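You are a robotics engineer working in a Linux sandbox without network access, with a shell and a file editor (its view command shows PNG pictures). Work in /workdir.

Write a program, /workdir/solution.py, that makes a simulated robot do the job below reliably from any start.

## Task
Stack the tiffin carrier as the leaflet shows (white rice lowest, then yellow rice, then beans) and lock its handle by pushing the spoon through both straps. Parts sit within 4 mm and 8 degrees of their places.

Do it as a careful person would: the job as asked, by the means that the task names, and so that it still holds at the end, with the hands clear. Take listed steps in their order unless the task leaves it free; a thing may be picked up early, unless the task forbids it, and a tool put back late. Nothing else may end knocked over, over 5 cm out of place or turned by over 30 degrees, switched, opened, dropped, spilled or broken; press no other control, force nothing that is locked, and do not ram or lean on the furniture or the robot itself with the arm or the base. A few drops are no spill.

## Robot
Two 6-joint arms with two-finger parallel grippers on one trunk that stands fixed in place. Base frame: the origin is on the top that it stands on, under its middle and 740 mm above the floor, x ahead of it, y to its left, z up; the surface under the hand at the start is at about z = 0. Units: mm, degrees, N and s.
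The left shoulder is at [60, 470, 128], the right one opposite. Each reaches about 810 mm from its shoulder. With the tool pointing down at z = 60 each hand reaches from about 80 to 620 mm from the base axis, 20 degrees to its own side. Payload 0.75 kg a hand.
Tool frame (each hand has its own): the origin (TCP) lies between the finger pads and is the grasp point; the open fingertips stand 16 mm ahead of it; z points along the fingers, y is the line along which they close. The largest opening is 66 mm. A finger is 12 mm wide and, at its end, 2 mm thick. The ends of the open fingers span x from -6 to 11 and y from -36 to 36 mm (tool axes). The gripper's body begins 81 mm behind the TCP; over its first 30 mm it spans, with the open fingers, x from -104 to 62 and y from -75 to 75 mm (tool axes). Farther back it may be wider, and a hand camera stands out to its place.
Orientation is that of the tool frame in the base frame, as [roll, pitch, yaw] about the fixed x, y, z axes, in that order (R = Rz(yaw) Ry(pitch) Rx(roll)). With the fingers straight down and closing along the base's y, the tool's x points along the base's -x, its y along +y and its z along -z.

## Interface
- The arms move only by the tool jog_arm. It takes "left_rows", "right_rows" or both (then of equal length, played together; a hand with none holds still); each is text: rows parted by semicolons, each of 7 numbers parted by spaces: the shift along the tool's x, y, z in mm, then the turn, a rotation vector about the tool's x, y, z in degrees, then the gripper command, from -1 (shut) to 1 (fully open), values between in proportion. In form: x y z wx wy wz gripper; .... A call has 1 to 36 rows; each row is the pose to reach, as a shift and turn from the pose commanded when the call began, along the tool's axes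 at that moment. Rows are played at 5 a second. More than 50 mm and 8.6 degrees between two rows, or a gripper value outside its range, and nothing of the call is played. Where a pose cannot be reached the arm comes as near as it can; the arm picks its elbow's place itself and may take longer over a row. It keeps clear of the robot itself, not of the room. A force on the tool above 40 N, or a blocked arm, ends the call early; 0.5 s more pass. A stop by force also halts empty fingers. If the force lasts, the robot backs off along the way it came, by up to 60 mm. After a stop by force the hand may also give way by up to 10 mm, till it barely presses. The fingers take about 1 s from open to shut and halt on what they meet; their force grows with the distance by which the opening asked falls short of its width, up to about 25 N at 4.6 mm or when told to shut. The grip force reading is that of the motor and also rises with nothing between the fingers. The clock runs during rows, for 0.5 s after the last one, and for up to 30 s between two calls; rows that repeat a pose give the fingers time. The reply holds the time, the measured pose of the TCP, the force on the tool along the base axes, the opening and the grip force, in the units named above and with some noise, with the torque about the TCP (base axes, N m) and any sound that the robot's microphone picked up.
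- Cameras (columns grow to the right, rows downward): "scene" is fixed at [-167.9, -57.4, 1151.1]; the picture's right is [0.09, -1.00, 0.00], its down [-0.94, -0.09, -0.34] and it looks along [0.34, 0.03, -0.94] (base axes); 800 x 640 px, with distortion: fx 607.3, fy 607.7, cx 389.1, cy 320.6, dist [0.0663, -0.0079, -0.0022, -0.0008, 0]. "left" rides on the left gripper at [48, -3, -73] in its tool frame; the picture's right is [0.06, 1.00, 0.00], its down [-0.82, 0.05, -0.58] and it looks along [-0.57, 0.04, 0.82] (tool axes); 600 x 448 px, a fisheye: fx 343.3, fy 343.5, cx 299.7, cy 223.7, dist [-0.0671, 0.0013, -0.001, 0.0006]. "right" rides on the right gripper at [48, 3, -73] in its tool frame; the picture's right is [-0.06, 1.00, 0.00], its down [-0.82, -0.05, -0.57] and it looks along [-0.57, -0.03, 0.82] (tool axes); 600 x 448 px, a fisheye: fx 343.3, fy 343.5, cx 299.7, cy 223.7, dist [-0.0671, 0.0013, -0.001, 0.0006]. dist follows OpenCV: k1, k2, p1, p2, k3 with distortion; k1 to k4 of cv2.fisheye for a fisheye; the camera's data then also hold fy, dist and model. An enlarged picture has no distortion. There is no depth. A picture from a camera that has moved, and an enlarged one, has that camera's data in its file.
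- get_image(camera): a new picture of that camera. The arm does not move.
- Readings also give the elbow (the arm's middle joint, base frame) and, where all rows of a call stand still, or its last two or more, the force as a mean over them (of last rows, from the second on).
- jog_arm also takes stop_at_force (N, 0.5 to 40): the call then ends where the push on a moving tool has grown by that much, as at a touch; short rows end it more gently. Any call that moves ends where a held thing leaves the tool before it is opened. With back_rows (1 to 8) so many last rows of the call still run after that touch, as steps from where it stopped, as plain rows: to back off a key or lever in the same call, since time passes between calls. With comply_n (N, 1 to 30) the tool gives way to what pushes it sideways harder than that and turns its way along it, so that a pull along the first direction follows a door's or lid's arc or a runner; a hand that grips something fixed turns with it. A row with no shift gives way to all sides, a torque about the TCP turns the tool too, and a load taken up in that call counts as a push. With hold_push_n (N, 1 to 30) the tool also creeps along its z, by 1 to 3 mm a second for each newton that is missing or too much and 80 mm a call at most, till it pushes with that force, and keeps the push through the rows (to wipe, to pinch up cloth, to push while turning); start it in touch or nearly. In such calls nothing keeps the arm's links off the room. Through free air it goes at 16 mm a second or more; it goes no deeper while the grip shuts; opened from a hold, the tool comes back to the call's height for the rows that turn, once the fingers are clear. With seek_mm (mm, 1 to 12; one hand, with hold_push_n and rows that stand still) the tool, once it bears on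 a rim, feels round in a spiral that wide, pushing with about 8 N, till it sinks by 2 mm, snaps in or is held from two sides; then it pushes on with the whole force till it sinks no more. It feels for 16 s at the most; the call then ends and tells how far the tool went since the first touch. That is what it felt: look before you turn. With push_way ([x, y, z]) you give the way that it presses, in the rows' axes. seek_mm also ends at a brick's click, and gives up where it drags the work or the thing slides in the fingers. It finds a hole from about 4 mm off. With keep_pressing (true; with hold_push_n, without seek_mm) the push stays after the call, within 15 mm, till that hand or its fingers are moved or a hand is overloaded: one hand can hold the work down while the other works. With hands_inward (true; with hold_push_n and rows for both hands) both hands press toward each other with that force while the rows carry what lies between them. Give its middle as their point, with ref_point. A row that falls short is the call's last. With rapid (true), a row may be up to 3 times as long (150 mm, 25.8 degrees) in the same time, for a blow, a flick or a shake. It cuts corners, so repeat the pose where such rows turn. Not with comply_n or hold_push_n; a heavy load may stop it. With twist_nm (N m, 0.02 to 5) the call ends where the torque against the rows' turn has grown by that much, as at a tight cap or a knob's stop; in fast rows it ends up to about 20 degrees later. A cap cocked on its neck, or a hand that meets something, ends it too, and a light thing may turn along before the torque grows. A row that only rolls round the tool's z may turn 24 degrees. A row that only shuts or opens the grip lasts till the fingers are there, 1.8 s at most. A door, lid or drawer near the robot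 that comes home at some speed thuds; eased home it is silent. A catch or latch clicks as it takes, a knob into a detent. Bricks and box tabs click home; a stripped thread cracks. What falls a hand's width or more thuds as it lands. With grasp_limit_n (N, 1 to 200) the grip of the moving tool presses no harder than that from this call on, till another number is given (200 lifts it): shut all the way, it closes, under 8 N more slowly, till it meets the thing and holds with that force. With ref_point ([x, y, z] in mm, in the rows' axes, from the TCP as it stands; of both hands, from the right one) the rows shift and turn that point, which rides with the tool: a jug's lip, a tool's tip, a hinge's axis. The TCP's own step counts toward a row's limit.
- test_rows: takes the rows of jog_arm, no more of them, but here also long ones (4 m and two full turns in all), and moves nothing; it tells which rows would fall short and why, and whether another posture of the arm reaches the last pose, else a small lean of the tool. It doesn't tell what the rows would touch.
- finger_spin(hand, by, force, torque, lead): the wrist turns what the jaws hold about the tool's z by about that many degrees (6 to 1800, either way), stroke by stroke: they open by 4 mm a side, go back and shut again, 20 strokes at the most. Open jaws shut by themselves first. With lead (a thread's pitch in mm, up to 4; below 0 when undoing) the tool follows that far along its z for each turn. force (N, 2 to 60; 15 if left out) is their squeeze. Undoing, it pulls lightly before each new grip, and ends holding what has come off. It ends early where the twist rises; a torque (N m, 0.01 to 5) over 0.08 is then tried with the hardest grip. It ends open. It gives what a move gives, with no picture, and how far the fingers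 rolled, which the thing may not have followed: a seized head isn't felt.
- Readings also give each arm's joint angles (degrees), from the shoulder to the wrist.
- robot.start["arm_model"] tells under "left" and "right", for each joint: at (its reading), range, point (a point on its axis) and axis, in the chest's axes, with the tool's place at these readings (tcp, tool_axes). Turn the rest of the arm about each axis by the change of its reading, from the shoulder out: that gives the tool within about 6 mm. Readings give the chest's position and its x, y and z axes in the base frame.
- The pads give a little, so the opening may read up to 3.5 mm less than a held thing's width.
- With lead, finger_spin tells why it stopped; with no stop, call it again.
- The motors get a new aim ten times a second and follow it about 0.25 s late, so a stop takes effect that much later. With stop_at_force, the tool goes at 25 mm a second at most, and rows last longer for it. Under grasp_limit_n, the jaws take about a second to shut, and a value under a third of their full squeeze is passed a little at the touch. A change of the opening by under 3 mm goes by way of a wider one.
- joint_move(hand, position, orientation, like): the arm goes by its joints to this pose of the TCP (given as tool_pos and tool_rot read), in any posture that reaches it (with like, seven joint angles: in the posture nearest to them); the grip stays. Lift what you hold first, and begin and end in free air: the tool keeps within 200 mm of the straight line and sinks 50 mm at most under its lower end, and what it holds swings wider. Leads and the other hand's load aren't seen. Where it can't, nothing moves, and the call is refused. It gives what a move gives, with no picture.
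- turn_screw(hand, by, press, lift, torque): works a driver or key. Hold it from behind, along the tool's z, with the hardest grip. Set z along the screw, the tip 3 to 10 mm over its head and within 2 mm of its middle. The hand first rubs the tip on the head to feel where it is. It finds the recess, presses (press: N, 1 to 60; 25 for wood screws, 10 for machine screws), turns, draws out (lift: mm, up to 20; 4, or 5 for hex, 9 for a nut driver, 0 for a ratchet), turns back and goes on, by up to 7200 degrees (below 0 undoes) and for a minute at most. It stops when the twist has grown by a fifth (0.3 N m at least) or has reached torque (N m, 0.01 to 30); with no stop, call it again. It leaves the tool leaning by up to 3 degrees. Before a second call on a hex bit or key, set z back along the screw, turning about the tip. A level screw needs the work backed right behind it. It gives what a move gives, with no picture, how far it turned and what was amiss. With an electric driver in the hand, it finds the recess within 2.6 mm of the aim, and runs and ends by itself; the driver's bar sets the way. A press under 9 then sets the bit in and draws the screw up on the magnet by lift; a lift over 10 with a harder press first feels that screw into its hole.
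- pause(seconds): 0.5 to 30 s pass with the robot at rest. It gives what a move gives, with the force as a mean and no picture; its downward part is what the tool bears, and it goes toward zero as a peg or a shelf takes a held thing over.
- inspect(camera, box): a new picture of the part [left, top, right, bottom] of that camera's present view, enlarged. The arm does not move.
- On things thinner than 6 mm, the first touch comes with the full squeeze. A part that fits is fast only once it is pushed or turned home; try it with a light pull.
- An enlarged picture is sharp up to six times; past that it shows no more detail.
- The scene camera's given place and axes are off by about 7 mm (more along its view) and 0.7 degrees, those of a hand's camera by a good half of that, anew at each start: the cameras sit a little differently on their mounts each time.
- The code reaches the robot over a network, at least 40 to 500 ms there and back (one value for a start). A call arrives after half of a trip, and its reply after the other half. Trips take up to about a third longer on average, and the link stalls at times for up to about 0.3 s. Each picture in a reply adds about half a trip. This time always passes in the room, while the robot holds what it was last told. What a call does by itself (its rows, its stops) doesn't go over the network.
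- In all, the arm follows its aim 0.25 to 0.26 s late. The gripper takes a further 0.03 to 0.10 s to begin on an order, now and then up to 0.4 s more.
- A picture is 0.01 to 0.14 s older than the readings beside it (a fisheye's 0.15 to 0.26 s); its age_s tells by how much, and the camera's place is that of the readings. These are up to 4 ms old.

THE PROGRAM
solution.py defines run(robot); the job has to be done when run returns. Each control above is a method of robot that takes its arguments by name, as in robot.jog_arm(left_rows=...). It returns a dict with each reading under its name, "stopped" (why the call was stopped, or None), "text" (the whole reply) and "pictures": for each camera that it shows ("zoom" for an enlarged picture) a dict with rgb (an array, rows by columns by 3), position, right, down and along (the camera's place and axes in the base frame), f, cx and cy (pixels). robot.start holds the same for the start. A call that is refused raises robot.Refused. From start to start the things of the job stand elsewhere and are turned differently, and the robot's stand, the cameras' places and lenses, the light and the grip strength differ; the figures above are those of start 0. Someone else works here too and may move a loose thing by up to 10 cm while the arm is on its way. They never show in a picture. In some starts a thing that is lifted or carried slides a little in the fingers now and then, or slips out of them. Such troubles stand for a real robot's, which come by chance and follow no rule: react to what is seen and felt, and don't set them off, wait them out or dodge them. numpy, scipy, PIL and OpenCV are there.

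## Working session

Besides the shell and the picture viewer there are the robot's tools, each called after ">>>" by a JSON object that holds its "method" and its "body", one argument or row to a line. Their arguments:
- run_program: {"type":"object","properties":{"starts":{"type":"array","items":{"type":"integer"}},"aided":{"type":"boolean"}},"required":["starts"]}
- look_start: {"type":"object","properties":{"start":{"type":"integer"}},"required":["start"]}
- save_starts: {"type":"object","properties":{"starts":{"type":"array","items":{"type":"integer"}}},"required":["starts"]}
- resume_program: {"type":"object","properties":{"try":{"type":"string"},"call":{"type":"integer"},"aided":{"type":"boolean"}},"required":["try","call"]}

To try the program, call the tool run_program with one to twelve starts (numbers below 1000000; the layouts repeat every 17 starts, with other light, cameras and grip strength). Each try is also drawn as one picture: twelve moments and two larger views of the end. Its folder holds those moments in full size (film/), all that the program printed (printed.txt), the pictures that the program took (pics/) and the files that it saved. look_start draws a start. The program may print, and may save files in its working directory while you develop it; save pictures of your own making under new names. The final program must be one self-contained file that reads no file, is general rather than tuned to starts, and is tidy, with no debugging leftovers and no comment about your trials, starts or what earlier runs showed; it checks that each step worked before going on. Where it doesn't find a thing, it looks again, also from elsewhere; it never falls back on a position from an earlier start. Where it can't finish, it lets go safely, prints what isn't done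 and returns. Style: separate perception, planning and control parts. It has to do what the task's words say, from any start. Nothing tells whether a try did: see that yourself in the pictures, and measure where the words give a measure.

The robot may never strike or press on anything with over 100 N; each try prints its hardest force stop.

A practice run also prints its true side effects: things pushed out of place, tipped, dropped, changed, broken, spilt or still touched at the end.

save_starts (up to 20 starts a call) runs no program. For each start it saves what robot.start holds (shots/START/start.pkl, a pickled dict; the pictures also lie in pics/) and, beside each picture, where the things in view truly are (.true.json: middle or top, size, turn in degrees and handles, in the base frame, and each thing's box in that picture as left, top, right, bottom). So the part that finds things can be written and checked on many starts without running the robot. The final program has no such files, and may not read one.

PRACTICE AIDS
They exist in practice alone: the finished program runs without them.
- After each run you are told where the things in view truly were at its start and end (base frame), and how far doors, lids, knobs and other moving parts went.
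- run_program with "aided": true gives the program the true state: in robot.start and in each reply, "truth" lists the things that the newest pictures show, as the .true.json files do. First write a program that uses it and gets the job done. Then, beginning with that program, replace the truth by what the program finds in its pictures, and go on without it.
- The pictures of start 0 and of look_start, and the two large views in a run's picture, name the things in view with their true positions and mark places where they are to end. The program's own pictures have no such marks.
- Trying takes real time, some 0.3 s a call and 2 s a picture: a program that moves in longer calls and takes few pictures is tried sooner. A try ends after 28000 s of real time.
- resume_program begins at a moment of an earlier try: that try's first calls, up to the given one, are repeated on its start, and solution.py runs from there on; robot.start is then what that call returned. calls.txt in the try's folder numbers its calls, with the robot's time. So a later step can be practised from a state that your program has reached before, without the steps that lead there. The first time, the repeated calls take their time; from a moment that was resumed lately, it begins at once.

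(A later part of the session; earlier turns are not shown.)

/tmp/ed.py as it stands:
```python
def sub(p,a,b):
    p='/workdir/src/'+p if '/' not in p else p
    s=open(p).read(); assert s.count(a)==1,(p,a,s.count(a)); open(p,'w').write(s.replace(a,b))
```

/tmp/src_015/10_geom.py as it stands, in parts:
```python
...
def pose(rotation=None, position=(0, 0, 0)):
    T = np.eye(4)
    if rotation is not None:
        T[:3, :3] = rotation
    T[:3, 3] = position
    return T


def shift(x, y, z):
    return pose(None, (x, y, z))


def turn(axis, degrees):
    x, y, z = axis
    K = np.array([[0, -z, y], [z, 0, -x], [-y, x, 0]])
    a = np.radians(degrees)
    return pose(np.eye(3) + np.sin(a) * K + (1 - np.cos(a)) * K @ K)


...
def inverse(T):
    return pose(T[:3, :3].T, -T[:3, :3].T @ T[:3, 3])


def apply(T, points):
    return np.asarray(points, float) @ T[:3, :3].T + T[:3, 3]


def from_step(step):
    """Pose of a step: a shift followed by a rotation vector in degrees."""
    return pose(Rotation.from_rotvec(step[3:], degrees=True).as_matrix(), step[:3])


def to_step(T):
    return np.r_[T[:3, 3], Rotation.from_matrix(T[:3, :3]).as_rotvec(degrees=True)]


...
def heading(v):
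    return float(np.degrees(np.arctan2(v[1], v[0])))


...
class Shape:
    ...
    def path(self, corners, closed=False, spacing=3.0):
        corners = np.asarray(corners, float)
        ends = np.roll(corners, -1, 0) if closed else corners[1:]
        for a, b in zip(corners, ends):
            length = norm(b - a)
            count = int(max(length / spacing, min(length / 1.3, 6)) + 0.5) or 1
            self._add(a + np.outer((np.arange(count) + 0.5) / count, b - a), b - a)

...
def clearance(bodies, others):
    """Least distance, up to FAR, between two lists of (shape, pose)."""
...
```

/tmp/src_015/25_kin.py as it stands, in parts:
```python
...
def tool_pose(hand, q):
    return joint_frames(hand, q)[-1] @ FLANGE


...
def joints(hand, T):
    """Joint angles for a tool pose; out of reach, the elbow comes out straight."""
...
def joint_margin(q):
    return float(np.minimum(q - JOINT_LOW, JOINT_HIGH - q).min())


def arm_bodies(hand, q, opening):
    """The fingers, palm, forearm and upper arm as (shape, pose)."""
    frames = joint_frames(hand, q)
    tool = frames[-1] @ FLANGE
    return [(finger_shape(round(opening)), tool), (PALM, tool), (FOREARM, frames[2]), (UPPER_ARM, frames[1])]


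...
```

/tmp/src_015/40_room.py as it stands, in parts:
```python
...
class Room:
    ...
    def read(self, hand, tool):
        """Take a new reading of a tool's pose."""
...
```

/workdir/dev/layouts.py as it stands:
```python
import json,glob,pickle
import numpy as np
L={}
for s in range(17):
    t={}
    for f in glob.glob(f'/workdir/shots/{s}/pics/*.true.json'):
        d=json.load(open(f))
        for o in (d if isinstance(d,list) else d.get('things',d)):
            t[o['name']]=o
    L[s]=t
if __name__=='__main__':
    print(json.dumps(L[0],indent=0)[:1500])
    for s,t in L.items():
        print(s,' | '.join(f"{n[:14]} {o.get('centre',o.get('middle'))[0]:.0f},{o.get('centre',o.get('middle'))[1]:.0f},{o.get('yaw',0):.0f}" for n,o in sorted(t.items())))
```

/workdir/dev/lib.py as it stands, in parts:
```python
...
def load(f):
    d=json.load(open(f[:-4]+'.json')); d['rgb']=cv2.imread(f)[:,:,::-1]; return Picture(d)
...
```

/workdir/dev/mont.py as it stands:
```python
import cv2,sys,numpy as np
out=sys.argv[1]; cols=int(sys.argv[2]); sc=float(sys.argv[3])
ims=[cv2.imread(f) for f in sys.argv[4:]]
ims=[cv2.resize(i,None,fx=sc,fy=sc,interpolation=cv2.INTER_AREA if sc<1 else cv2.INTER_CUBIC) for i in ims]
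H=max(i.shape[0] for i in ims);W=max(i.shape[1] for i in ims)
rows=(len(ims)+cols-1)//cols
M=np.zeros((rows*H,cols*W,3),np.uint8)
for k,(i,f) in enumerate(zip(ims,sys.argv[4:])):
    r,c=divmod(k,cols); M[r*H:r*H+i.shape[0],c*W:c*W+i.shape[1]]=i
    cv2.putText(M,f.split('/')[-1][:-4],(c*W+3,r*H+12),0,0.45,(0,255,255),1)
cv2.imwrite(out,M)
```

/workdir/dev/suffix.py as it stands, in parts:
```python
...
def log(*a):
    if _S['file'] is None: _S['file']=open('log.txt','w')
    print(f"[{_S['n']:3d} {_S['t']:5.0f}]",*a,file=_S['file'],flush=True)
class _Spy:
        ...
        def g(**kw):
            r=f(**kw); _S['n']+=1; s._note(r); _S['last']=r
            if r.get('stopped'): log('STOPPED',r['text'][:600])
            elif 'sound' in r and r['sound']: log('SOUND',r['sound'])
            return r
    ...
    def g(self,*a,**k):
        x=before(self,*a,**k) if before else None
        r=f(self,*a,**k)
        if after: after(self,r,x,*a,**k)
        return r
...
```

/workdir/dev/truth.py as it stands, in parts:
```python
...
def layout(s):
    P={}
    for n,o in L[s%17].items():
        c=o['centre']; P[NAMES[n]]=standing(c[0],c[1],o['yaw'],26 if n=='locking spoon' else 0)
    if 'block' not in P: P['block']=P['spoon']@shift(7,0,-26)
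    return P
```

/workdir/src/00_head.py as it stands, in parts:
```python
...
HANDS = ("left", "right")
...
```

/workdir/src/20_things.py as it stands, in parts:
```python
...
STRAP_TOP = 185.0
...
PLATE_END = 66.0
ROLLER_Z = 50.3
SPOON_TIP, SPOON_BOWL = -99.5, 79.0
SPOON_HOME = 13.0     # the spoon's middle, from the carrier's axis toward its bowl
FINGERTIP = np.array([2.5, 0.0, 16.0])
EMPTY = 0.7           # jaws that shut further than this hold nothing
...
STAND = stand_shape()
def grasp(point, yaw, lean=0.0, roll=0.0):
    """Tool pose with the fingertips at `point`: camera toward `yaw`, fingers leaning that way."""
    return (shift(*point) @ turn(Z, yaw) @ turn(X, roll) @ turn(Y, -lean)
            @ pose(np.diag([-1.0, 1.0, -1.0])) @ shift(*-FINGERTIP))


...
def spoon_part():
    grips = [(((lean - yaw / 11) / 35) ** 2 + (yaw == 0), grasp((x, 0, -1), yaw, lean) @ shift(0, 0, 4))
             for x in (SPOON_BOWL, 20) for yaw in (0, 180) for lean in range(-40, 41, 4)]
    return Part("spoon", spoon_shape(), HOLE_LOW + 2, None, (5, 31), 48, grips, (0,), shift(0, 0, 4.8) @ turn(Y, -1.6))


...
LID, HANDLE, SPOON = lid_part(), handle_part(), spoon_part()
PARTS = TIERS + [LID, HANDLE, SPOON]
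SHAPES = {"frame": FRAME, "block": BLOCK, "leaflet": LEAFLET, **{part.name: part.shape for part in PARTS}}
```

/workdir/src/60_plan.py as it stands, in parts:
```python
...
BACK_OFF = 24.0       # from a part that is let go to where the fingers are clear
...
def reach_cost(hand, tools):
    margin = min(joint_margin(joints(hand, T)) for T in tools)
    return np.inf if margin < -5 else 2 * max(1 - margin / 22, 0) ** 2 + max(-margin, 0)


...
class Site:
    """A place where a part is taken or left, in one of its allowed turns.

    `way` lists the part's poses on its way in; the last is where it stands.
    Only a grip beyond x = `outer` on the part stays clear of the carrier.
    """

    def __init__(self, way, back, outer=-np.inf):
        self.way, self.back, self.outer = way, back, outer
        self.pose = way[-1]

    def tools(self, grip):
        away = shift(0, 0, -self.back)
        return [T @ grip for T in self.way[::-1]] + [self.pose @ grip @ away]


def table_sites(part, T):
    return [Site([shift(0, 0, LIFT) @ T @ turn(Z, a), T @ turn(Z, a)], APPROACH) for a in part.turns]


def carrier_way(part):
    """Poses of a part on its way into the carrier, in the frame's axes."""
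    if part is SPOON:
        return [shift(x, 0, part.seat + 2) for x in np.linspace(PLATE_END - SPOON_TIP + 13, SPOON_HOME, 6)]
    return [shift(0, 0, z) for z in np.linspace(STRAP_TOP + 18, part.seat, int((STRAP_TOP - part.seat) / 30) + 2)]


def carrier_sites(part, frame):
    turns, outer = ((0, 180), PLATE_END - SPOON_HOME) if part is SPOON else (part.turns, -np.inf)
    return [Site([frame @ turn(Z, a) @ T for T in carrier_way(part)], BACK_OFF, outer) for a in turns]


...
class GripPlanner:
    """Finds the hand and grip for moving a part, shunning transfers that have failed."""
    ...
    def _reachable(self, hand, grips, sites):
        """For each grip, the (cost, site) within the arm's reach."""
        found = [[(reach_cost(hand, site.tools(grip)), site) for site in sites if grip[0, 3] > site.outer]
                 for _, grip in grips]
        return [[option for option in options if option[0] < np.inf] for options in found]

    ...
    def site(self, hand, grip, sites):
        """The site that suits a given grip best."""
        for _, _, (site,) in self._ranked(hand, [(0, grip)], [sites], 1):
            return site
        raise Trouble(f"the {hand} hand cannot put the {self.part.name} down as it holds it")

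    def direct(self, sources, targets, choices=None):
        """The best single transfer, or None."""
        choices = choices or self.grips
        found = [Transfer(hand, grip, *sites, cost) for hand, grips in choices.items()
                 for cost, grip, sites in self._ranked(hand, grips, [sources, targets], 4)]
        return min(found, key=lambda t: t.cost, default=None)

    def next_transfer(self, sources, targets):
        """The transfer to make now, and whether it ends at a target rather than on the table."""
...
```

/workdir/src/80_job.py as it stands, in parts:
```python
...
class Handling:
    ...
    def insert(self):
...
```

View /tmp/m.png

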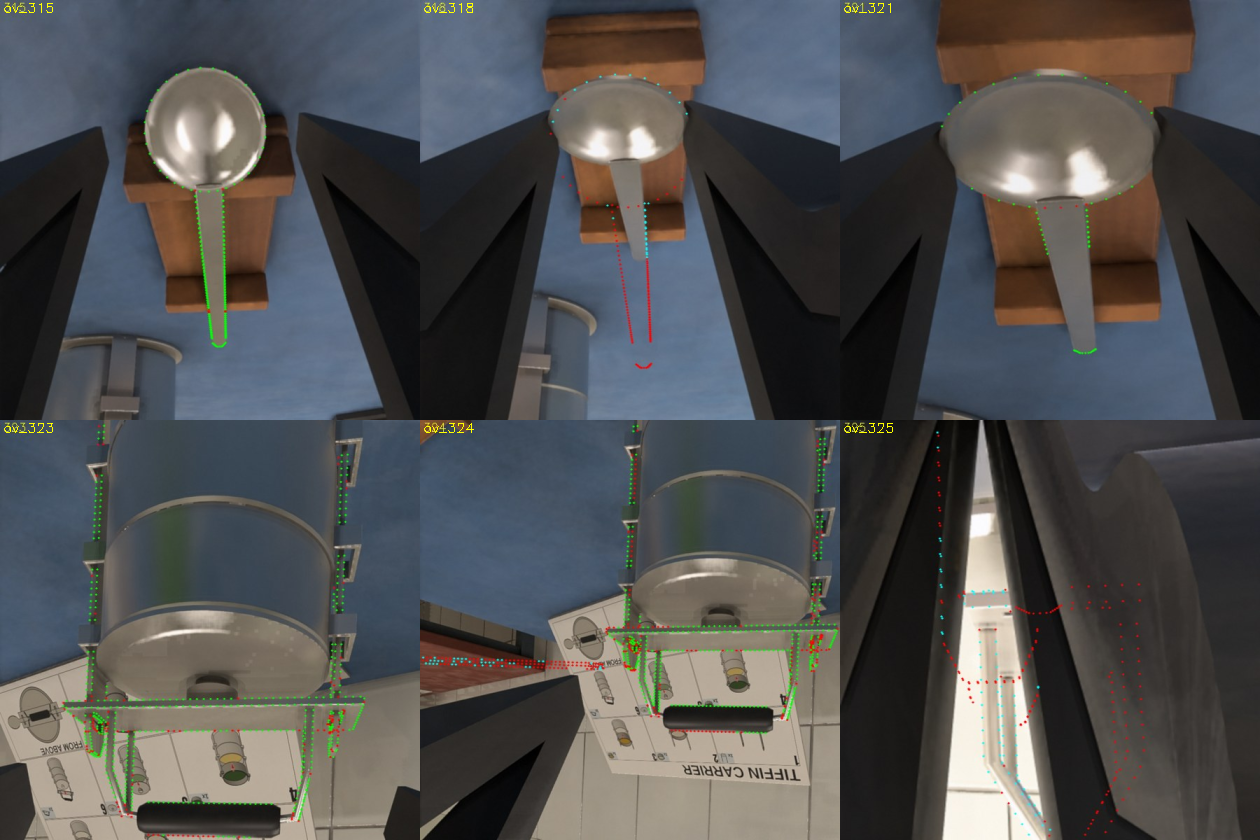

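```bash
cd /workdir; cat > /tmp/sp.py <<'E'
import sys,glob,pickle,re
sys.path.insert(0,'dev'); 
import numpy as np
from lib import *
np.set_printoptions(precision=1,suppress=True,linewidth=200)
for d in sorted(glob.glob('runs/01[4-7]_*')):
    try: fits,moves=pickle.load(open(d+'/log.pkl','rb'))
    except Exception as e: continue
    seq=[]
    for f in fits:
        if f['name']=='spoon' and f['holder'].get('spoon') in HANDS and f['holder']['spoon']==f['hand']:
            h=f['hand']; tool=tool_pose(h,f['joints'][h]); g=inverse(f['cam']@f['guess'])@tool; g2=inverse(f['cam']@f['T'])@tool
            seq.append((f['n'],g,g2,f['q']))
    if not seq: continue
    def lean(g): return np.degrees(np.arctan2(g[0,2],-g[2,2]))
    txt=open(d+'/calls.txt').read()
    print(d[5:],'x%.0f z%.1f'%tuple(apply(seq[0][1],FINGERTIP)[[0,2]]),'lean0 %.1f'%lean(seq[0][1]),' '.join('%.1f'%(lean(s[2])-lean(seq[0][1])) for s in seq[:4]),'...','%.1f'%(lean(seq[-1][2])-lean(seq[0][1])),len(seq))
E
python /tmp/sp.py; head -20 dev/lib.py; grep -h "gripper_force: [1-9][0-9]" runs/01[67]*/log.txt | sort | uniq -c | head -30
```

```text
015_start0 x79 z-5.9 lean0 0.3 0.2 -0.3 -0.8 -0.9 ... -2.3 19
015_start10 x77 z-5.5 lean0 -16.3 0.5 0.4 0.3 0.3 ... -2.4 31
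015_start14 x18 z-5.9 lean0 -0.0 0.4 0.3 8.1 8.1 ... -16.1 38
015_start5 x76 z-5.6 lean0 -16.3 0.2 0.1 0.0 0.1 ... -3.0 27
016_start1 x18 z-6.5 lean0 -8.3 0.8 1.0 -7.5 -7.7 ... -8.4 21
016_start11 x78 z-5.5 lean0 -16.0 1.2 0.6 0.4 -0.0 ... -0.7 18
016_start12 x81 z-4.9 lean0 8.2 0.5 0.1 -0.0 -0.5 ... -1.3 19
016_start13 x21 z-5.3 lean0 0.4 -0.3 0.1 -24.8 -25.1 ... -26.8 23
016_start14 x19 z-5.6 lean0 0.1 0.3 0.0 16.1 16.2 ... 17.6 23
016_start2 x20 z-4.8 lean0 0.1 0.1 0.3 -15.5 -15.9 ... -18.0 22
016_start3 x78 z-5.1 lean0 -8.0 0.6 0.4 -0.1 -0.3 ... -1.4 16
016_start4 x77 z-4.8 lean0 -7.9 0.4 0.0 -0.2 -0.6 ... -1.7 19
016_start6 x20 z-7.2 lean0 0.2 -0.1 -0.1 -16.0 -16.5 ... -18.0 18
016_start7 x77 z-7.4 lean0 -15.7 -0.5 -0.8 -1.1 -1.7 ... -3.0 17
016_start9 x77 z-5.6 lean0 -16.2 -0.0 -0.4 -0.8 -1.6 ... -2.3 17
017_start15 x21 z-5.3 lean0 4.3 0.3 0.4 -24.1 -24.6 ... -24.6 19
017_start16 x77 z-4.1 lean0 -20.3 -2.0 -19.8 -19.7 27.7 ... 27.6 5
017_start17 x79 z-5.2 lean0 0.3 0.1 -0.1 -0.2 -0.1 ... -0.0 16
017_start20 x78 z-5.3 lean0 -8.2 0.4 0.2 -0.3 -0.3 ... -0.4 16
017_start22 x77 z-4.8 lean0 -16.2 0.2 0.0 -0.1 -0.1 ... -0.9 18
017_start25 x76 z-5.3 lean0 -19.9 0.4 0.2 -0.2 -0.2 ... -0.8 18
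017_start26 x77 z-5.7 lean0 -11.8 0.2 0.1 -0.3 -0.2 ... -0.3 18
017_start27 x77 z-5.7 lean0 -20.0 -0.1 -0.2 -0.3 -0.3 ... -0.4 17
017_start28 x77 z-6.6 lean0 -16.1 0.3 0.3 8.3 8.2 ... 8.3 18
017_start30 x21 z-5.1 lean0 -0.1 -0.4 -0.5 -20.1 -20.2 ... -20.5 19
017_start31 x21 z-6.1 lean0 -0.1 0.0 0.0 19.9 19.4 ... 5.3 17
017_start48 x20 z-3.1 lean0 -4.1 0.2 0.2 28.5 28.4 ... 27.9 31
import glob, json, pickle, os, sys
_src=''.join(open(f).read() for f in sorted(glob.glob('/workdir/src/*.py')))
exec(compile(_src,'solution_all','exec'),globals())
def load(f):
    d=json.load(open(f[:-4]+'.json')); d['rgb']=cv2.imread(f)[:,:,::-1]; return Picture(d)
def overlay(pic,fits,scale=1):
    im=cv2.resize(pic.rgb[:,:,::-1],None,fx=scale,fy=scale,interpolation=cv2.INTER_CUBIC).copy()
    for shape,T,bl in fits:
        s=EdgeSearch(pic,shape,T,bl,np.eye(6)*1e-4)
        if not s.count: continue
        for p,w in zip(s.pixels,s.support(np.zeros(6))):
            c=tuple(int(v) for v in ((p+0.5)*scale-0.5)*16)
            cv2.circle(im,c,18,(0,255,0) if w>0.35 else (0,0,255),-1,cv2.LINE_AA,4)
    return im
def mont(ims,cols,out,sc=1):
    ims=[cv2.resize(i,None,fx=sc,fy=sc,interpolation=cv2.INTER_AREA) for i in ims] if sc!=1 else ims
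    H=max(i.shape[0] for i in ims);W=max(i.shape[1] for i in ims)
    M=np.zeros(((len(ims)+cols-1)//cols*H,cols*W,3),np.uint8)
    for k,i in enumerate(ims):
        r,c=divmod(k,cols); M[r*H:r*H+i.shape[0],c*W:c*W+i.shape[1]]=i
      1 left_gripper_force: 18.5
      1 left_gripper_force: 19.1
      1 left_gripper_force: 19.2
      1 left_gripper_force: 23.6
      1 left_gripper_force: 24.5
      1 left_gripper_force: 25.7
      1 right_gripper_force: 17.4
      1 right_gripper_force: 21.1
      1 right_gripper_force: 21.5
      1 right_gripper_force: 22.3
```

```bash
cd /workdir; cat dev/t_plan.py dev/t_why.py dev/truth.py; grep -h "== plan" runs/01[67]*/log.txt | awk '{for(i=1;i<=NF;i++) if($i=="cost") c=$(i+1); if (c>3) print}' | cut -c1-130
```

```text
from truth import *
import time
def home(h): return joints(h,grasp(SHOULDERS[h]*[1,1,0]+[220,0,300],0))
def desc(t,part):
    a=joints(t.hand,t.source.pose@t.grip); b=joints(t.hand,t.target.way[0]@t.grip)
    return f"{t.hand[0]} c{t.cost:.1f} tilt{180-tilt_of(t.grip):.0f} m{joint_margin(a):.0f}/{joint_margin(b):.0f}"
for s in map(int,sys.argv[1:]):
    P=layout(s); out=[]; t0=time.time()
    for part in PARTS:
        ob=[(SHAPES[n],T) for n,T in P.items() if n!=part.name and not (part is SPOON and n=='block')]+[(STAND,np.eye(4))]
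        gp=GripPlanner(part,ob)
        src,tg=table_sites(part,P[part.name]),carrier_sites(part,P['frame'])
        t=gp.direct(src,tg); txt=part.name[:3]+':'+(desc(t,part) if t else '-')
        if t is None or t.cost>5:
            r=gp.relay(src,tg)
            txt+=' RELAY '+(desc(r,part)+str(r.target.pose[:2,3]) if r else 'NONE')
            if r:
                t=gp.direct(table_sites(part,r.target.pose),tg); txt+=' then '+desc(t,part)
        if t:
            try:
                t1=time.time(); rp=RoutePlanner(t.hand,part.widths[0],ob+arm_bodies(other(t.hand),home(other(t.hand)),66),(part.shape,inverse(t.grip)))
                st=rp.route(joints(t.hand,t.source.way[0]@t.grip),joints(t.hand,t.target.way[0]@t.grip)); txt+=f' r{len(st)}({time.time()-t1:.0f}s)'
            except Trouble as e: txt+=' NOROUTE'
        P[part.name]=(t.target.pose if t else P['frame']@shift(0,0,part.seat))
        out.append(txt)
    print(s,f'{time.time()-t0:.0f}s',' | '.join(out),flush=True)
from truth import *
s=int(sys.argv[1]); P=layout(s); part=SPOON
for p in PARTS[:-1]: P[p.name]=P['frame']@shift(0,0,p.seat)
obd={n:(SHAPES[n],T) for n,T in P.items() if n not in ('spoon','block')}; obd['stand']=(STAND,np.eye(4))
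for hand in HANDS:
  for site in carrier_sites(part,P['frame']):
    for c,g in part.grips:
        if g[0,3]<60: continue
        tools=site.tools(g); rc=reach_cost(hand,tools)
        if rc==np.inf: continue
        worst=min((clearance([b],[o]),n,i,k) for k,T in enumerate(tools) for i,b in enumerate(arm_bodies(hand,joints(hand,T),48)) for n,o in obd.items())
        print(hand,site.pose[:2,3],f'yaw{heading(g[:3,0]):.0f} tilt{180-tilt_of(g):.0f} z{g[0,2]:.2f} c{c:.1f} reach{rc:.1f} room{room_cost(hand,tools,48,list(obd.values())):.1f}',f'{worst[0]:.0f}',worst[1:])
from lib import *
from layouts import L
NAMES={'tiffin carrier frame':'frame','deep tiffin tier':'white rice','medium tiffin tier':'yellow rice','shallow tiffin tier':'beans','tiffin lid':'lid','carrier handle':'handle','locking spoon':'spoon','spoon block':'block','leaflet':'leaflet'}
def layout(s):
    P={}
    for n,o in L[s%17].items():
        c=o['centre']; P[NAMES[n]]=standing(c[0],c[1],o['yaw'],26 if n=='locking spoon' else 0)
    if 'block' not in P: P['block']=P['spoon']@shift(7,0,-26)
    return P
[184   312] == plan lid right cost 3.5 tilt 24 at [ 0.7  0.  14.5] last False [270.  50.   0.]
[202   370] == plan lid left cost 3.1 tilt 8 at [ 0.1  0.  15.5] last True [419.2  80.7 140.3]
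[ 30    48] == plan white rice right cost 4.1 tilt 0 at [ 0.  51.1 46. ] last False [370. -50.   0.]
[ 49    92] == plan white rice right cost 4.1 tilt 0 at [ 0.  51.1 46. ] last False [320. -50.   0.]
[ 69   155] == plan white rice left cost 5.9 tilt 40 at [-44.3  25.5  48. ] last True [502.3  26.3   2.9]
[121   247] == plan yellow rice left cost 4.0 tilt 0 at [ 0.  51.1 38. ] last False [520. 350.   0.]
[143   314] == plan yellow rice left cost 5.8 tilt 40 at [-44.3  25.5  40. ] last True [502.3  26.2  56.9]
[196   399] == plan beans left cost 4.5 tilt 40 at [-41.3  30.   32. ] last True [501.8  26.  102.9]
[238   466] == plan lid right cost 5.9 tilt 0 at [ 0.  0. 16.] last False [370. -50.   0.]
[257   515] == plan lid left cost 7.2 tilt 40 at [ 1.7  0.  14. ] last True [502.1  25.6 140.3]
[300   586] == plan handle left cost 4.2 tilt 33 at [ 3.7  3.3 42.8] last True [502.3  25.5 164.7]
[285   613] == plan spoon right cost 4.5 tilt 0 at [20.  0. -5.] last False [ 220.  -100.     4.8]
[303   660] == plan spoon left cost 4.8 tilt 16 at [21.1 -0.  -4.8] last True [279.6  75.7 171.8]
[170   294] == plan lid left cost 3.7 tilt 16 at [ 0.3  0.  15. ] last True [394.4 138.6 141. ]
[ 50   129] == plan white rice left cost 4.3 tilt 32 at [-44.3  25.5  47.6] last True [406.9 -18.7   3. ]
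[102   224] == plan yellow rice left cost 3.8 tilt 24 at [-44.3  25.5  39.2] last True [406.9 -16.   57. ]
[197   395] == plan lid right cost 4.8 tilt 24 at [ 0.7  0.  14.5] last True [408.  -15.6 140.6]
[240   482] == plan handle left cost 3.1 tilt 33 at [ 3.7 -3.3 42.8] last True [408.2 -15.7 165. ]
[198   404] == plan lid right cost 4.9 tilt 24 at [ 0.7  0.  14.5] last True [363.7  37.1 140.4]
[ 28    48] == plan white rice left cost 3.4 tilt 0 at [10.6 50.  46. ] last True [382.1  44.9   2.9]
[199   340] == plan lid right cost 3.2 tilt 0 at [ 0.  0. 16.] last False [270. -50.   0.]
[223   420] == plan lid left cost 3.2 tilt 8 at [ 0.1  0.  15.5] last True [383.1  45.6 140.6]
[ 41    82] == plan white rice right cost 3.4 tilt 0 at [ 0.  51.1 46. ] last False [ 120. -200.    0.]
[ 58   144] == plan white rice left cost 5.4 tilt 32 at [41.3 30.  47.6] last True [403.8  -2.1   2.9]
[107   269] == plan yellow rice left cost 3.7 tilt 24 at [44.3 25.5 39.2] last True [404.6  -0.7  56.9]
[223   504] == plan lid right cost 4.4 tilt 24 at [ 0.7  0.  14.5] last True [401.1   4.2 140.2]
[384   856] == plan spoon right cost 3.6 tilt 20 at [77.6  0.  -4.8] last True [394.7  -7.4 171.8]
[400   895] == plan spoon right cost 3.6 tilt 0 at [79.  0. -5.] last True [394.9  -7.3 171.9]
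[ 86   161] == plan yellow rice left cost 4.2 tilt 8 at [-10.6  50.   38.4] last True [227.7 -57.5  57. ]
[101   207] == plan yellow rice left cost 4.3 tilt 24 at [41.3 30.  39.2] last True [227.6 -57.8  57. ]
[ 60   144] == plan white rice left cost 4.3 tilt 32 at [-44.3  25.5  47.6] last True [408.  -14.6   3. ]
[ 78   186] == plan white rice left cost 4.7 tilt 32 at [41.3 30.  47.6] last True [408.2 -14.6   3. ]
[133   294] == plan yellow rice left cost 3.7 tilt 24 at [-44.3  25.5  39.2] last True [406.7 -14.7  56.9]
[221   444] == plan lid right cost 4.6 tilt 24 at [ 0.7  0.  14.5] last True [407.6 -16.  140.5]
[263   527] == plan handle left cost 3.1 tilt 33 at [ 3.7 -3.3 42.8] last True [407.6 -16.  165. ]
[279   558] == plan handle left cost 4.5 tilt 33 at [ 3.7 -3.3 42.8] last True [407.6 -16.  165. ]
[198   338] == plan lid right cost 4.4 tilt 16 at [ 0.3  0.  15. ] last True [253.9  66.9 140.5]
[ 65   140] == plan white rice left cost 4.0 tilt 0 at [-10.6  50.   46. ] last True [210.3  60.9   2.8]
[200   367] == plan lid right cost 3.4 tilt 16 at [ 0.3  0.  15. ] last True [210.7  60.5 140.5]
[226   439] == plan lid left cost 3.6 tilt 0 at [ 0.  0. 16.] last True [328.9 185.5 140.5]
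[ 40    58] == plan white rice right cost 4.1 tilt 0 at [ 0.  51.1 46. ] last False [370. -50.   0.]
[ 58   108] == plan white rice left cost 5.9 tilt 40 at [-44.3  25.5  48. ] last True [501.5  25.9   2.9]
[ 76   162] == plan white rice left cost 5.9 tilt 40 at [-41.3  30.   48. ] last True [501.4  25.5   2.9]
[127   254] == plan yellow rice left cost 4.0 tilt 0 at [ 0.  51.1 38. ] last False [520. 350.   0.]
[148   312] == plan yellow rice left cost 5.8 tilt 40 at [-44.3  25.5  40. ] last True [501.2  25.   56.9]
[214   444] == plan beans left cost 3.9 tilt 40 at [-38.   34.2  32. ] last True [501.3  24.6 102.9]
[254   502] == plan lid right cost 5.6 tilt 0 at [ 0.  0. 16.] last False [ 170. -150.    0.]
[265   536] == plan lid right cost 6.1 tilt 24 at [ 0.7  0.  14.5] last False [170. -50.   0.]
[284   588] == plan lid left cost 6.7 tilt 32 at [ 1.1  0.  14.2] last True [501.   25.2 140.8]
[328   669] == plan handle left cost 4.3 tilt 39 at [ 3.7  4.4 43.3] last True [501.6  24.6 165. ]
[286   509] == plan spoon right cost 5.3 tilt 0 at [20.  0. -5.] last False [ 170.  -100.     4.8]
[308   553] == plan spoon left cost 6.1 tilt 20 at [80.4 -0.  -4.8] last True [280.6  75.2 171.9]
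[376   644] == plan spoon right cost 13.2 tilt 4 at [19.7  0.  -5. ] last False [ 170.  -100.     4.8]
[395   689] == plan spoon left cost 14.4 tilt 24 at [80.6 -0.  -4.7] last True [287.4  78.7 171.4]
[413   731] == plan spoon right cost 13.2 tilt 12 at [19.2  0.  -4.9] last False [ 170.  -100.     4.8]
[433   783] == plan spoon left cost 14.8 tilt 24 at [80.6 -0.  -4.7] last True [286.9  78.4 171.4]
[467   909] == plan spoon left cost 16.1 tilt 24 at [80.6 -0.  -4.7] last True [286.2  78.4 171.8]
```

```bash
cd /workdir; cat > /tmp/sag.py <<'E'
import sys,glob,pickle,re
sys.path.insert(0,'dev'); 
import numpy as np
np.set_printoptions(precision=2,suppress=True,linewidth=200)
R=[]
for d in sorted(glob.glob('runs/01[67]_*')):
    try: fits,moves=pickle.load(open(d+'/log.pkl','rb'))
    except Exception as e: continue
    for m in moves:
        if not m['touching']: R.append(np.r_[m['q'][2],m['got']-m['want'],m['sag'],np.abs(m['want']).max()])
R=np.array(R)
for a,b in zip([-80,-64,-58,-52,-46,-40,-30,-20,0,30],[-64,-58,-52,-46,-40,-30,-20,0,30,80]):
    s=R[(R[:,0]>=a)&(R[:,0]<b)]
    if len(s): print(a,b,len(s),'miss rms',np.sqrt((s[:,1:7]**2).mean(0)),'sag',s[:,7:13].mean(0))
E
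python /tmp/sag.py; python - <<'E'
import pickle
s=pickle.load(open('/workdir/shots/0/start.pkl','rb'))
print(s['arm_model']['left'])
E
```

```text
-80 -64 12 miss rms [0.17 1.45 3.33 0.32 1.66 0.52] sag [ 0.06 -2.87  3.2  -0.11 -1.97 -0.47]
-64 -58 25 miss rms [0.12 0.49 0.76 0.21 0.6  0.25] sag [ 0.   -1.44 -0.48  0.04 -0.21 -0.08]
-58 -52 61 miss rms [0.13 0.59 1.28 0.21 0.75 0.28] sag [-0.04 -1.61  0.04  0.07 -0.54 -0.12]
-52 -46 92 miss rms [0.15 0.49 0.82 0.19 0.6  0.22] sag [-0.04 -1.35 -0.55  0.06 -0.19  0.01]
-46 -40 171 miss rms [0.16 0.55 0.66 0.25 0.4  0.3 ] sag [-0.04 -1.23 -0.65  0.03 -0.13 -0.03]
-40 -30 451 miss rms [0.16 0.45 0.5  0.21 0.36 0.26] sag [-0.01 -1.19 -0.64  0.01 -0.1  -0.01]
-30 -20 474 miss rms [0.15 0.45 0.46 0.24 0.35 0.27] sag [ 0.   -1.12 -0.65  0.03 -0.05 -0.01]
-20 0 1027 miss rms [0.18 0.41 0.37 0.21 0.29 0.28] sag [-0.01 -0.86 -0.61  0.   -0.03 -0.01]
0 30 1110 miss rms [0.23 0.54 0.35 0.24 0.3  0.33] sag [-0.01 -0.72 -0.53  0.   -0.03 -0.01]
30 80 348 miss rms [0.26 0.51 0.33 0.28 0.32 0.43] sag [-0.01 -0.53 -0.42  0.04 -0.06 -0.05]
{'at': [-0.26, -19.3, 0.0, 92.13, 0.07, 108.19, -0.39], 'range': [[-175.0, 175.0], [-104.0, 70.0], [0.0, 0.0], [2.0, 178.0], [-175.0, 175.0], [-105.0, 126.0], [-175.0, 175.0]], 'point': [[60.0, 470.0, -48.0], [60.0, 470.0, 0.0], [60.0, 470.0, 0.0], [17.0, 469.8, 302.9], [208.1, 470.7, 361.9], [303.7, 471.1, 391.4], [301.8, 471.0, 286.7]], 'axis': [[0.0, 0.0, -1.0], [-0.0045, 1.0, 0.0], [0.0, 0.0, 0.0], [-0.0045, 1.0, 0.0], [-0.9554, -0.0043, -0.2952], [-0.0042, 1.0, -0.0011], [0.0178, 0.0012, 0.9998]], 'slides': [False, False, False, False, False, False, False], 'tcp': [300.2, 470.9, 191.7], 'tool_axes': [[-0.9999, 0.0019, 0.017], [0.0018, 1.0, -0.0012], [-0.017, -0.0012, -0.9999]]}
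```

```bash
cd /workdir; cat src/10_geom.py | sed -n 1,192p | grep -n "^def \|^class \|    def " ; sed -n '/^def from_step/,/^def carry/p;/^def clearance/,$p' src/10_geom.py; cat /tmp/ed.py; sed -n 300,312p runs/017_start16/calls.txt | cut -c1-120; python dev/mont.py /tmp/m.png 3 0.7 runs/017_start16/ov_{331,337,341,343,345,353}.jpg
```

```text
5:def pose(rotation=None, position=(0, 0, 0)):
13:def shift(x, y, z):
17:def turn(axis, degrees):
24:def standing(x, y, yaw, z=0.0):
28:def inverse(T):
32:def apply(T, points):
36:def from_step(step):
41:def to_step(T):
45:def carry_step(T):
54:def unit(v):
59:def norm(v):
63:def heading(v):
67:def wrap(angle, period=360.0):
71:def tilt_of(T):
75:def box_corners(x, y, z):
79:def ring(radius, z, count=24):
84:class Shape:
87:    def __init__(self):
95:    def _add(self, points, tangents):
99:    def path(self, corners, closed=False, spacing=3.0):
107:    def oval(self, radius, z, x=0.0, width=None, spacing=3.0):
114:    def cut(self, outline, depth):
122:    def solid(self, corners):
134:    def block(self, x, y, z):
137:    def rod(self, a, b, radius):
146:    def edges(self, eye):
161:    def hides(self, eye, points, margin):
174:    def gap(self, points):
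182:def clearance(bodies, others):
def from_step(step):
    """Pose of a step: a shift followed by a rotation vector in degrees."""
    return pose(Rotation.from_rotvec(step[3:], degrees=True).as_matrix(), step[:3])


def to_step(T):
    return np.r_[T[:3, 3], Rotation.from_matrix(T[:3, :3]).as_rotvec(degrees=True)]


def carry_step(T):
def clearance(bodies, others):
    """Least distance, up to FAR, between two lists of (shape, pose)."""
    least = FAR
    for (a, A), (b, B) in itertools.product(bodies, others):
        between = inverse(A) @ B
        apart = norm(apply(between, b.low + b.high) + between[:3, 3] - a.low - a.high) / 2
        if apart < (norm(a.high - a.low) + norm(b.high - b.low)) / 2 + least:
            least = min(least, a.gap(apply(between, b.skin)), b.gap(apply(inverse(between), a.skin)))
    return least


def sub(p,a,b):
    p='/workdir/src/'+p if '/' not in p else p
    s=open(p).read(); assert s.count(a)==1,(p,a,s.count(a)); open(p,'w').write(s.replace(a,b))
300 656.0 s inspect
301 658.7 s jog_arm
302 659.3 s inspect
303 660.3 s inspect
304 664.0 s jog_arm
305 666.2 s jog_arm
306 666.7 s inspect
307 667.8 s inspect
308 670.0 s jog_arm
309 675.9 s jog_arm
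310 680.0 s jog_arm
311 680.5 s inspect
312 683.5 s jog_arm
```

View /tmp/m.png

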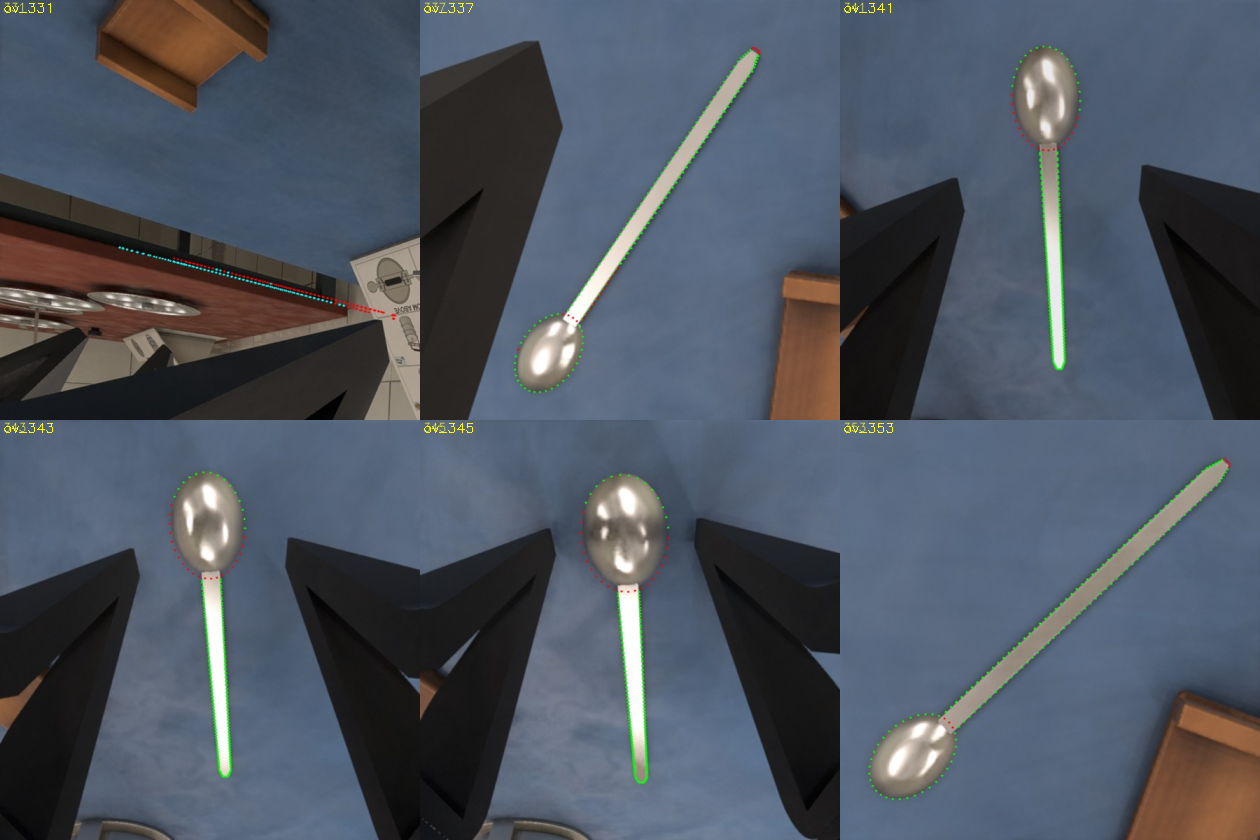

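```bash
cd /workdir; cp -r src src_017; cat > /tmp/e1.py <<'E'
import sys; sys.path.insert(0,'/tmp')
from ed import sub
sub('20_things.py','''    grips = [(((lean - yaw / 11) / 35) ** 2 + (yaw == 0), grasp((x, 0, -1), yaw, lean) @ shift(0, 0, 4))
             for x in (SPOON_BOWL, 20) for yaw in (0, 180) for lean in range(-40, 41, 4)]''',
'''    grips = [(((lean - yaw / 22) / 30) ** 2 + (yaw == 0) + cost, grasp((x, 0, -1), yaw, lean) @ shift(0, 0, depth))
             for x, depth, cost in ((SPOON_STEM, 3.5, 0), (SPOON_BOWL, 5.5, 3))
             for yaw in (0, 180) for lean in range(-40, 41, 4)]''')
sub('20_things.py','''SPOON_TIP, SPOON_BOWL = -99.5, 79.0
SPOON_HOME = 13.0     # the spoon's middle, from the carrier's axis toward its bowl
''','''SPOON_TIP, SPOON_STEM, SPOON_BOWL = -99.5, 42.0, 79.0
SPOON_HOME = 13.0     # the spoon's middle, from the carrier's axis toward its bowl
SPOON_WAIT = 79.0     # its tip, from that axis, before it goes in
FINGER_STOP = 78.0    # how near to that axis the fingers may bring it
''')
sub('60_plan.py','''    Only a grip beyond x = `outer` on the part stays clear of the carrier.
    """

    def __init__(self, way, back, outer=-np.inf):
        self.way, self.back, self.outer = way, back, outer
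        self.pose = way[-1]

    def tools(self, grip):
        away = shift(0, 0, -self.back)
        return [T @ grip for T in self.way[::-1]] + [self.pose @ grip @ away]
''','''    The fingers go no nearer than x = `outer` of that last pose.
    """

    def __init__(self, way, back, cost=0.0, outer=-np.inf):
        self.way, self.back, self.cost, self.outer = way, back, cost, outer
        self.pose = way[-1]

    def tools(self, grip):
        last = self.pose @ shift(max(self.outer - apply(grip, FINGERTIP)[0], 0), 0, 0) @ grip
        return [last] + [T @ grip for T in self.way[-2::-1]] + [last @ shift(0, 0, -self.back)]
''')
sub('60_plan.py','''def carrier_way(part):
    """Poses of a part on its way into the carrier, in the frame's axes."""
    if part is SPOON:
        return [shift(x, 0, part.seat + 2) for x in np.linspace(PLATE_END - SPOON_TIP + 13, SPOON_HOME, 6)]
    return [shift(0, 0, z) for z in np.linspace(STRAP_TOP + 18, part.seat, int((STRAP_TOP - part.seat) / 30) + 2)]


def carrier_sites(part, frame):
    turns, outer = ((0, 180), PLATE_END - SPOON_HOME) if part is SPOON else (part.turns, -np.inf)
    return [Site([frame @ turn(Z, a) @ T for T in carrier_way(part)], BACK_OFF, outer) for a in turns]
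''','''def spoon_site(frame, roll):
    """The spoon may start out rolled, which eases the arm's reach, and comes level as it goes home."""
    home, start = frame @ shift(SPOON_HOME, 0, SPOON.seat + 2), np.array([SPOON_WAIT - SPOON_TIP - SPOON_HOME, 0, 0, roll, 0, 0])
    return Site([home @ from_step(start * share) for share in np.linspace(1, 0, 6)], BACK_OFF, (roll / 22) ** 2,
                FINGER_STOP - SPOON_HOME)


def carrier_sites(part, frame):
    if part is SPOON:
        return [spoon_site(frame @ turn(Z, a), roll) for a in (0, 180) for roll in range(-16, 17, 8)]
    heights = np.linspace(STRAP_TOP + 18, part.seat, int((STRAP_TOP - part.seat) / 30) + 2)
    return [Site([frame @ turn(Z, a) @ shift(0, 0, z) for z in heights], BACK_OFF) for a in part.turns]
''')
sub('60_plan.py','''        found = [[(reach_cost(hand, site.tools(grip)), site) for site in sites if grip[0, 3] > site.outer]
                 for _, grip in grips]''','''        found = [[(site.cost + reach_cost(hand, site.tools(grip)), site) for site in sites] for _, grip in grips]''')
E
python /tmp/e1.py; cat > dev/t_spoon.py <<'E'
from truth import *
import time
np.set_printoptions(precision=0,suppress=True,linewidth=200)
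def desc(t):
    a=joints(t.hand,t.source.pose@t.grip); tl=t.target.tools(t.grip); qs=np.array([joints(t.hand,T) for T in tl])
    g=t.grip; roll=to_step(inverse(t.target.pose)@t.target.way[0])[3]
    return f"{t.hand[0]} c{t.cost:.1f} x{apply(g,FINGERTIP)[0]:.0f} cam{heading(g[:3,0]):.0f} lean{np.degrees(np.arctan2(g[0,2],-g[2,2])):.0f} roll{roll:.0f} m{joint_margin(a):.0f}/{min(map(joint_margin,qs)):.0f} q3 {qs[:,2].min():.0f}"
for s in map(int,sys.argv[1:]):
    P=layout(s); part=SPOON; t0=time.time()
    for p in PARTS[:-1]: P[p.name]=P['frame']@shift(0,0,p.seat)
    ob=[(SHAPES[n],T) for n,T in P.items() if n not in('spoon','block')]+[(STAND,np.eye(4))]
    gp=GripPlanner(part,ob); tg=carrier_sites(part,P['frame'])
    try:
        t,last=gp.next_transfer(table_sites(part,P['spoon']),tg); txt=desc(t)
        if not last:
            txt='RELAY '+txt+str(t.target.pose[:2,3]); t=gp.direct(table_sites(part,t.target.pose),tg); txt+=' then '+desc(t)
        T=t.target.tools(t.grip)[0]
        txt+=' clear open %.0f shut %.0f'%tuple(clearance(arm_bodies(t.hand,joints(t.hand,T),o),ob) for o in (48,8))
    except Trouble as e: txt=str(e)
    print(s,f'{time.time()-t0:.0f}s',txt,flush=True)
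E
cd dev; (python t_spoon.py 0 1 2 3 4 5 6 7 8 > /tmp/a.txt &  python t_spoon.py 9 10 11 12 13 14 15 16 > /tmp/b.txt; wait); cat /tmp/a.txt /tmp/b.txt
```

```text
0 4s r c3.6 x42 cam-0 lean0 roll0 m17/30 q3 -13 clear open 7 shut 7
1 27s RELAY r c1.9 x42 cam-0 lean0 roll0 m20/26 q3 -27[270.   0.] then l c3.3 x42 cam-0 lean-8 roll0 m36/31 q3 -23 clear open 8 shut 7
2 33s RELAY r c2.0 x42 cam-0 lean4 roll0 m19/29 q3 -19[320. -50.] then l c3.3 x42 cam-0 lean-8 roll0 m26/39 q3 -2 clear open 8 shut 7
3 3s r c3.4 x42 cam-0 lean-4 roll0 m21/22 q3 -42 clear open 8 shut 7
4 30s RELAY r c1.9 x42 cam-0 lean-8 roll0 m26/23 q3 4[ 120. -100.] then l c3.4 x42 cam-0 lean-8 roll0 m19/33 q3 -19 clear open 8 shut 7
5 3s r c3.4 x41 cam-0 lean-12 roll0 m21/24 q3 -40 clear open 8 shut 7
6 27s RELAY r c2.1 x42 cam-0 lean8 roll0 m17/31 q3 -17[320. -50.] then l c3.3 x42 cam-0 lean-8 roll0 m24/39 q3 -4 clear open 8 shut 7
7 3s r c3.4 x41 cam-0 lean-12 roll0 m21/25 q3 -39 clear open 8 shut 7
8 2s r c3.7 x77 cam-0 lean-20 roll0 m15/21 q3 -43 clear open 19 shut 19
9 5s r c3.4 x42 cam-0 lean-8 roll0 m32/25 q3 -32 clear open 8 shut 7
10 4s r c3.3 x42 cam-0 lean-8 roll0 m30/32 q3 -26 clear open 8 shut 7
11 40s RELAY r c1.9 x42 cam-0 lean-8 roll0 m30/24 q3 -28[320.  50.] then l c3.3 x42 cam-0 lean-8 roll0 m31/37 q3 6 clear open 8 shut 7
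12 3s r c3.5 x42 cam-0 lean-8 roll8 m30/20 q3 -44 clear open 8 shut 7
13 25s RELAY r c2.0 x42 cam-0 lean4 roll0 m17/21 q3 5[ 320. -150.] then l c3.4 x77 cam-0 lean-20 roll0 m20/26 q3 -38 clear open 19 shut 19
14 37s RELAY r c4.3 x42 cam-0 lean4 roll0 m16/42 q3 14[ 170. -100.] then l c4.5 x43 cam-0 lean12 roll-8 m12/18 q3 -46 clear open 7 shut 3
15 33s RELAY r c2.2 x42 cam-0 lean8 roll0 m16/31 q3 3[170. -50.] then l c3.3 x42 cam-0 lean-8 roll0 m27/38 q3 20 clear open 8 shut 7
16 3s r c3.3 x42 cam-0 lean-8 roll0 m33/33 q3 -28 clear open 8 shut 7
```

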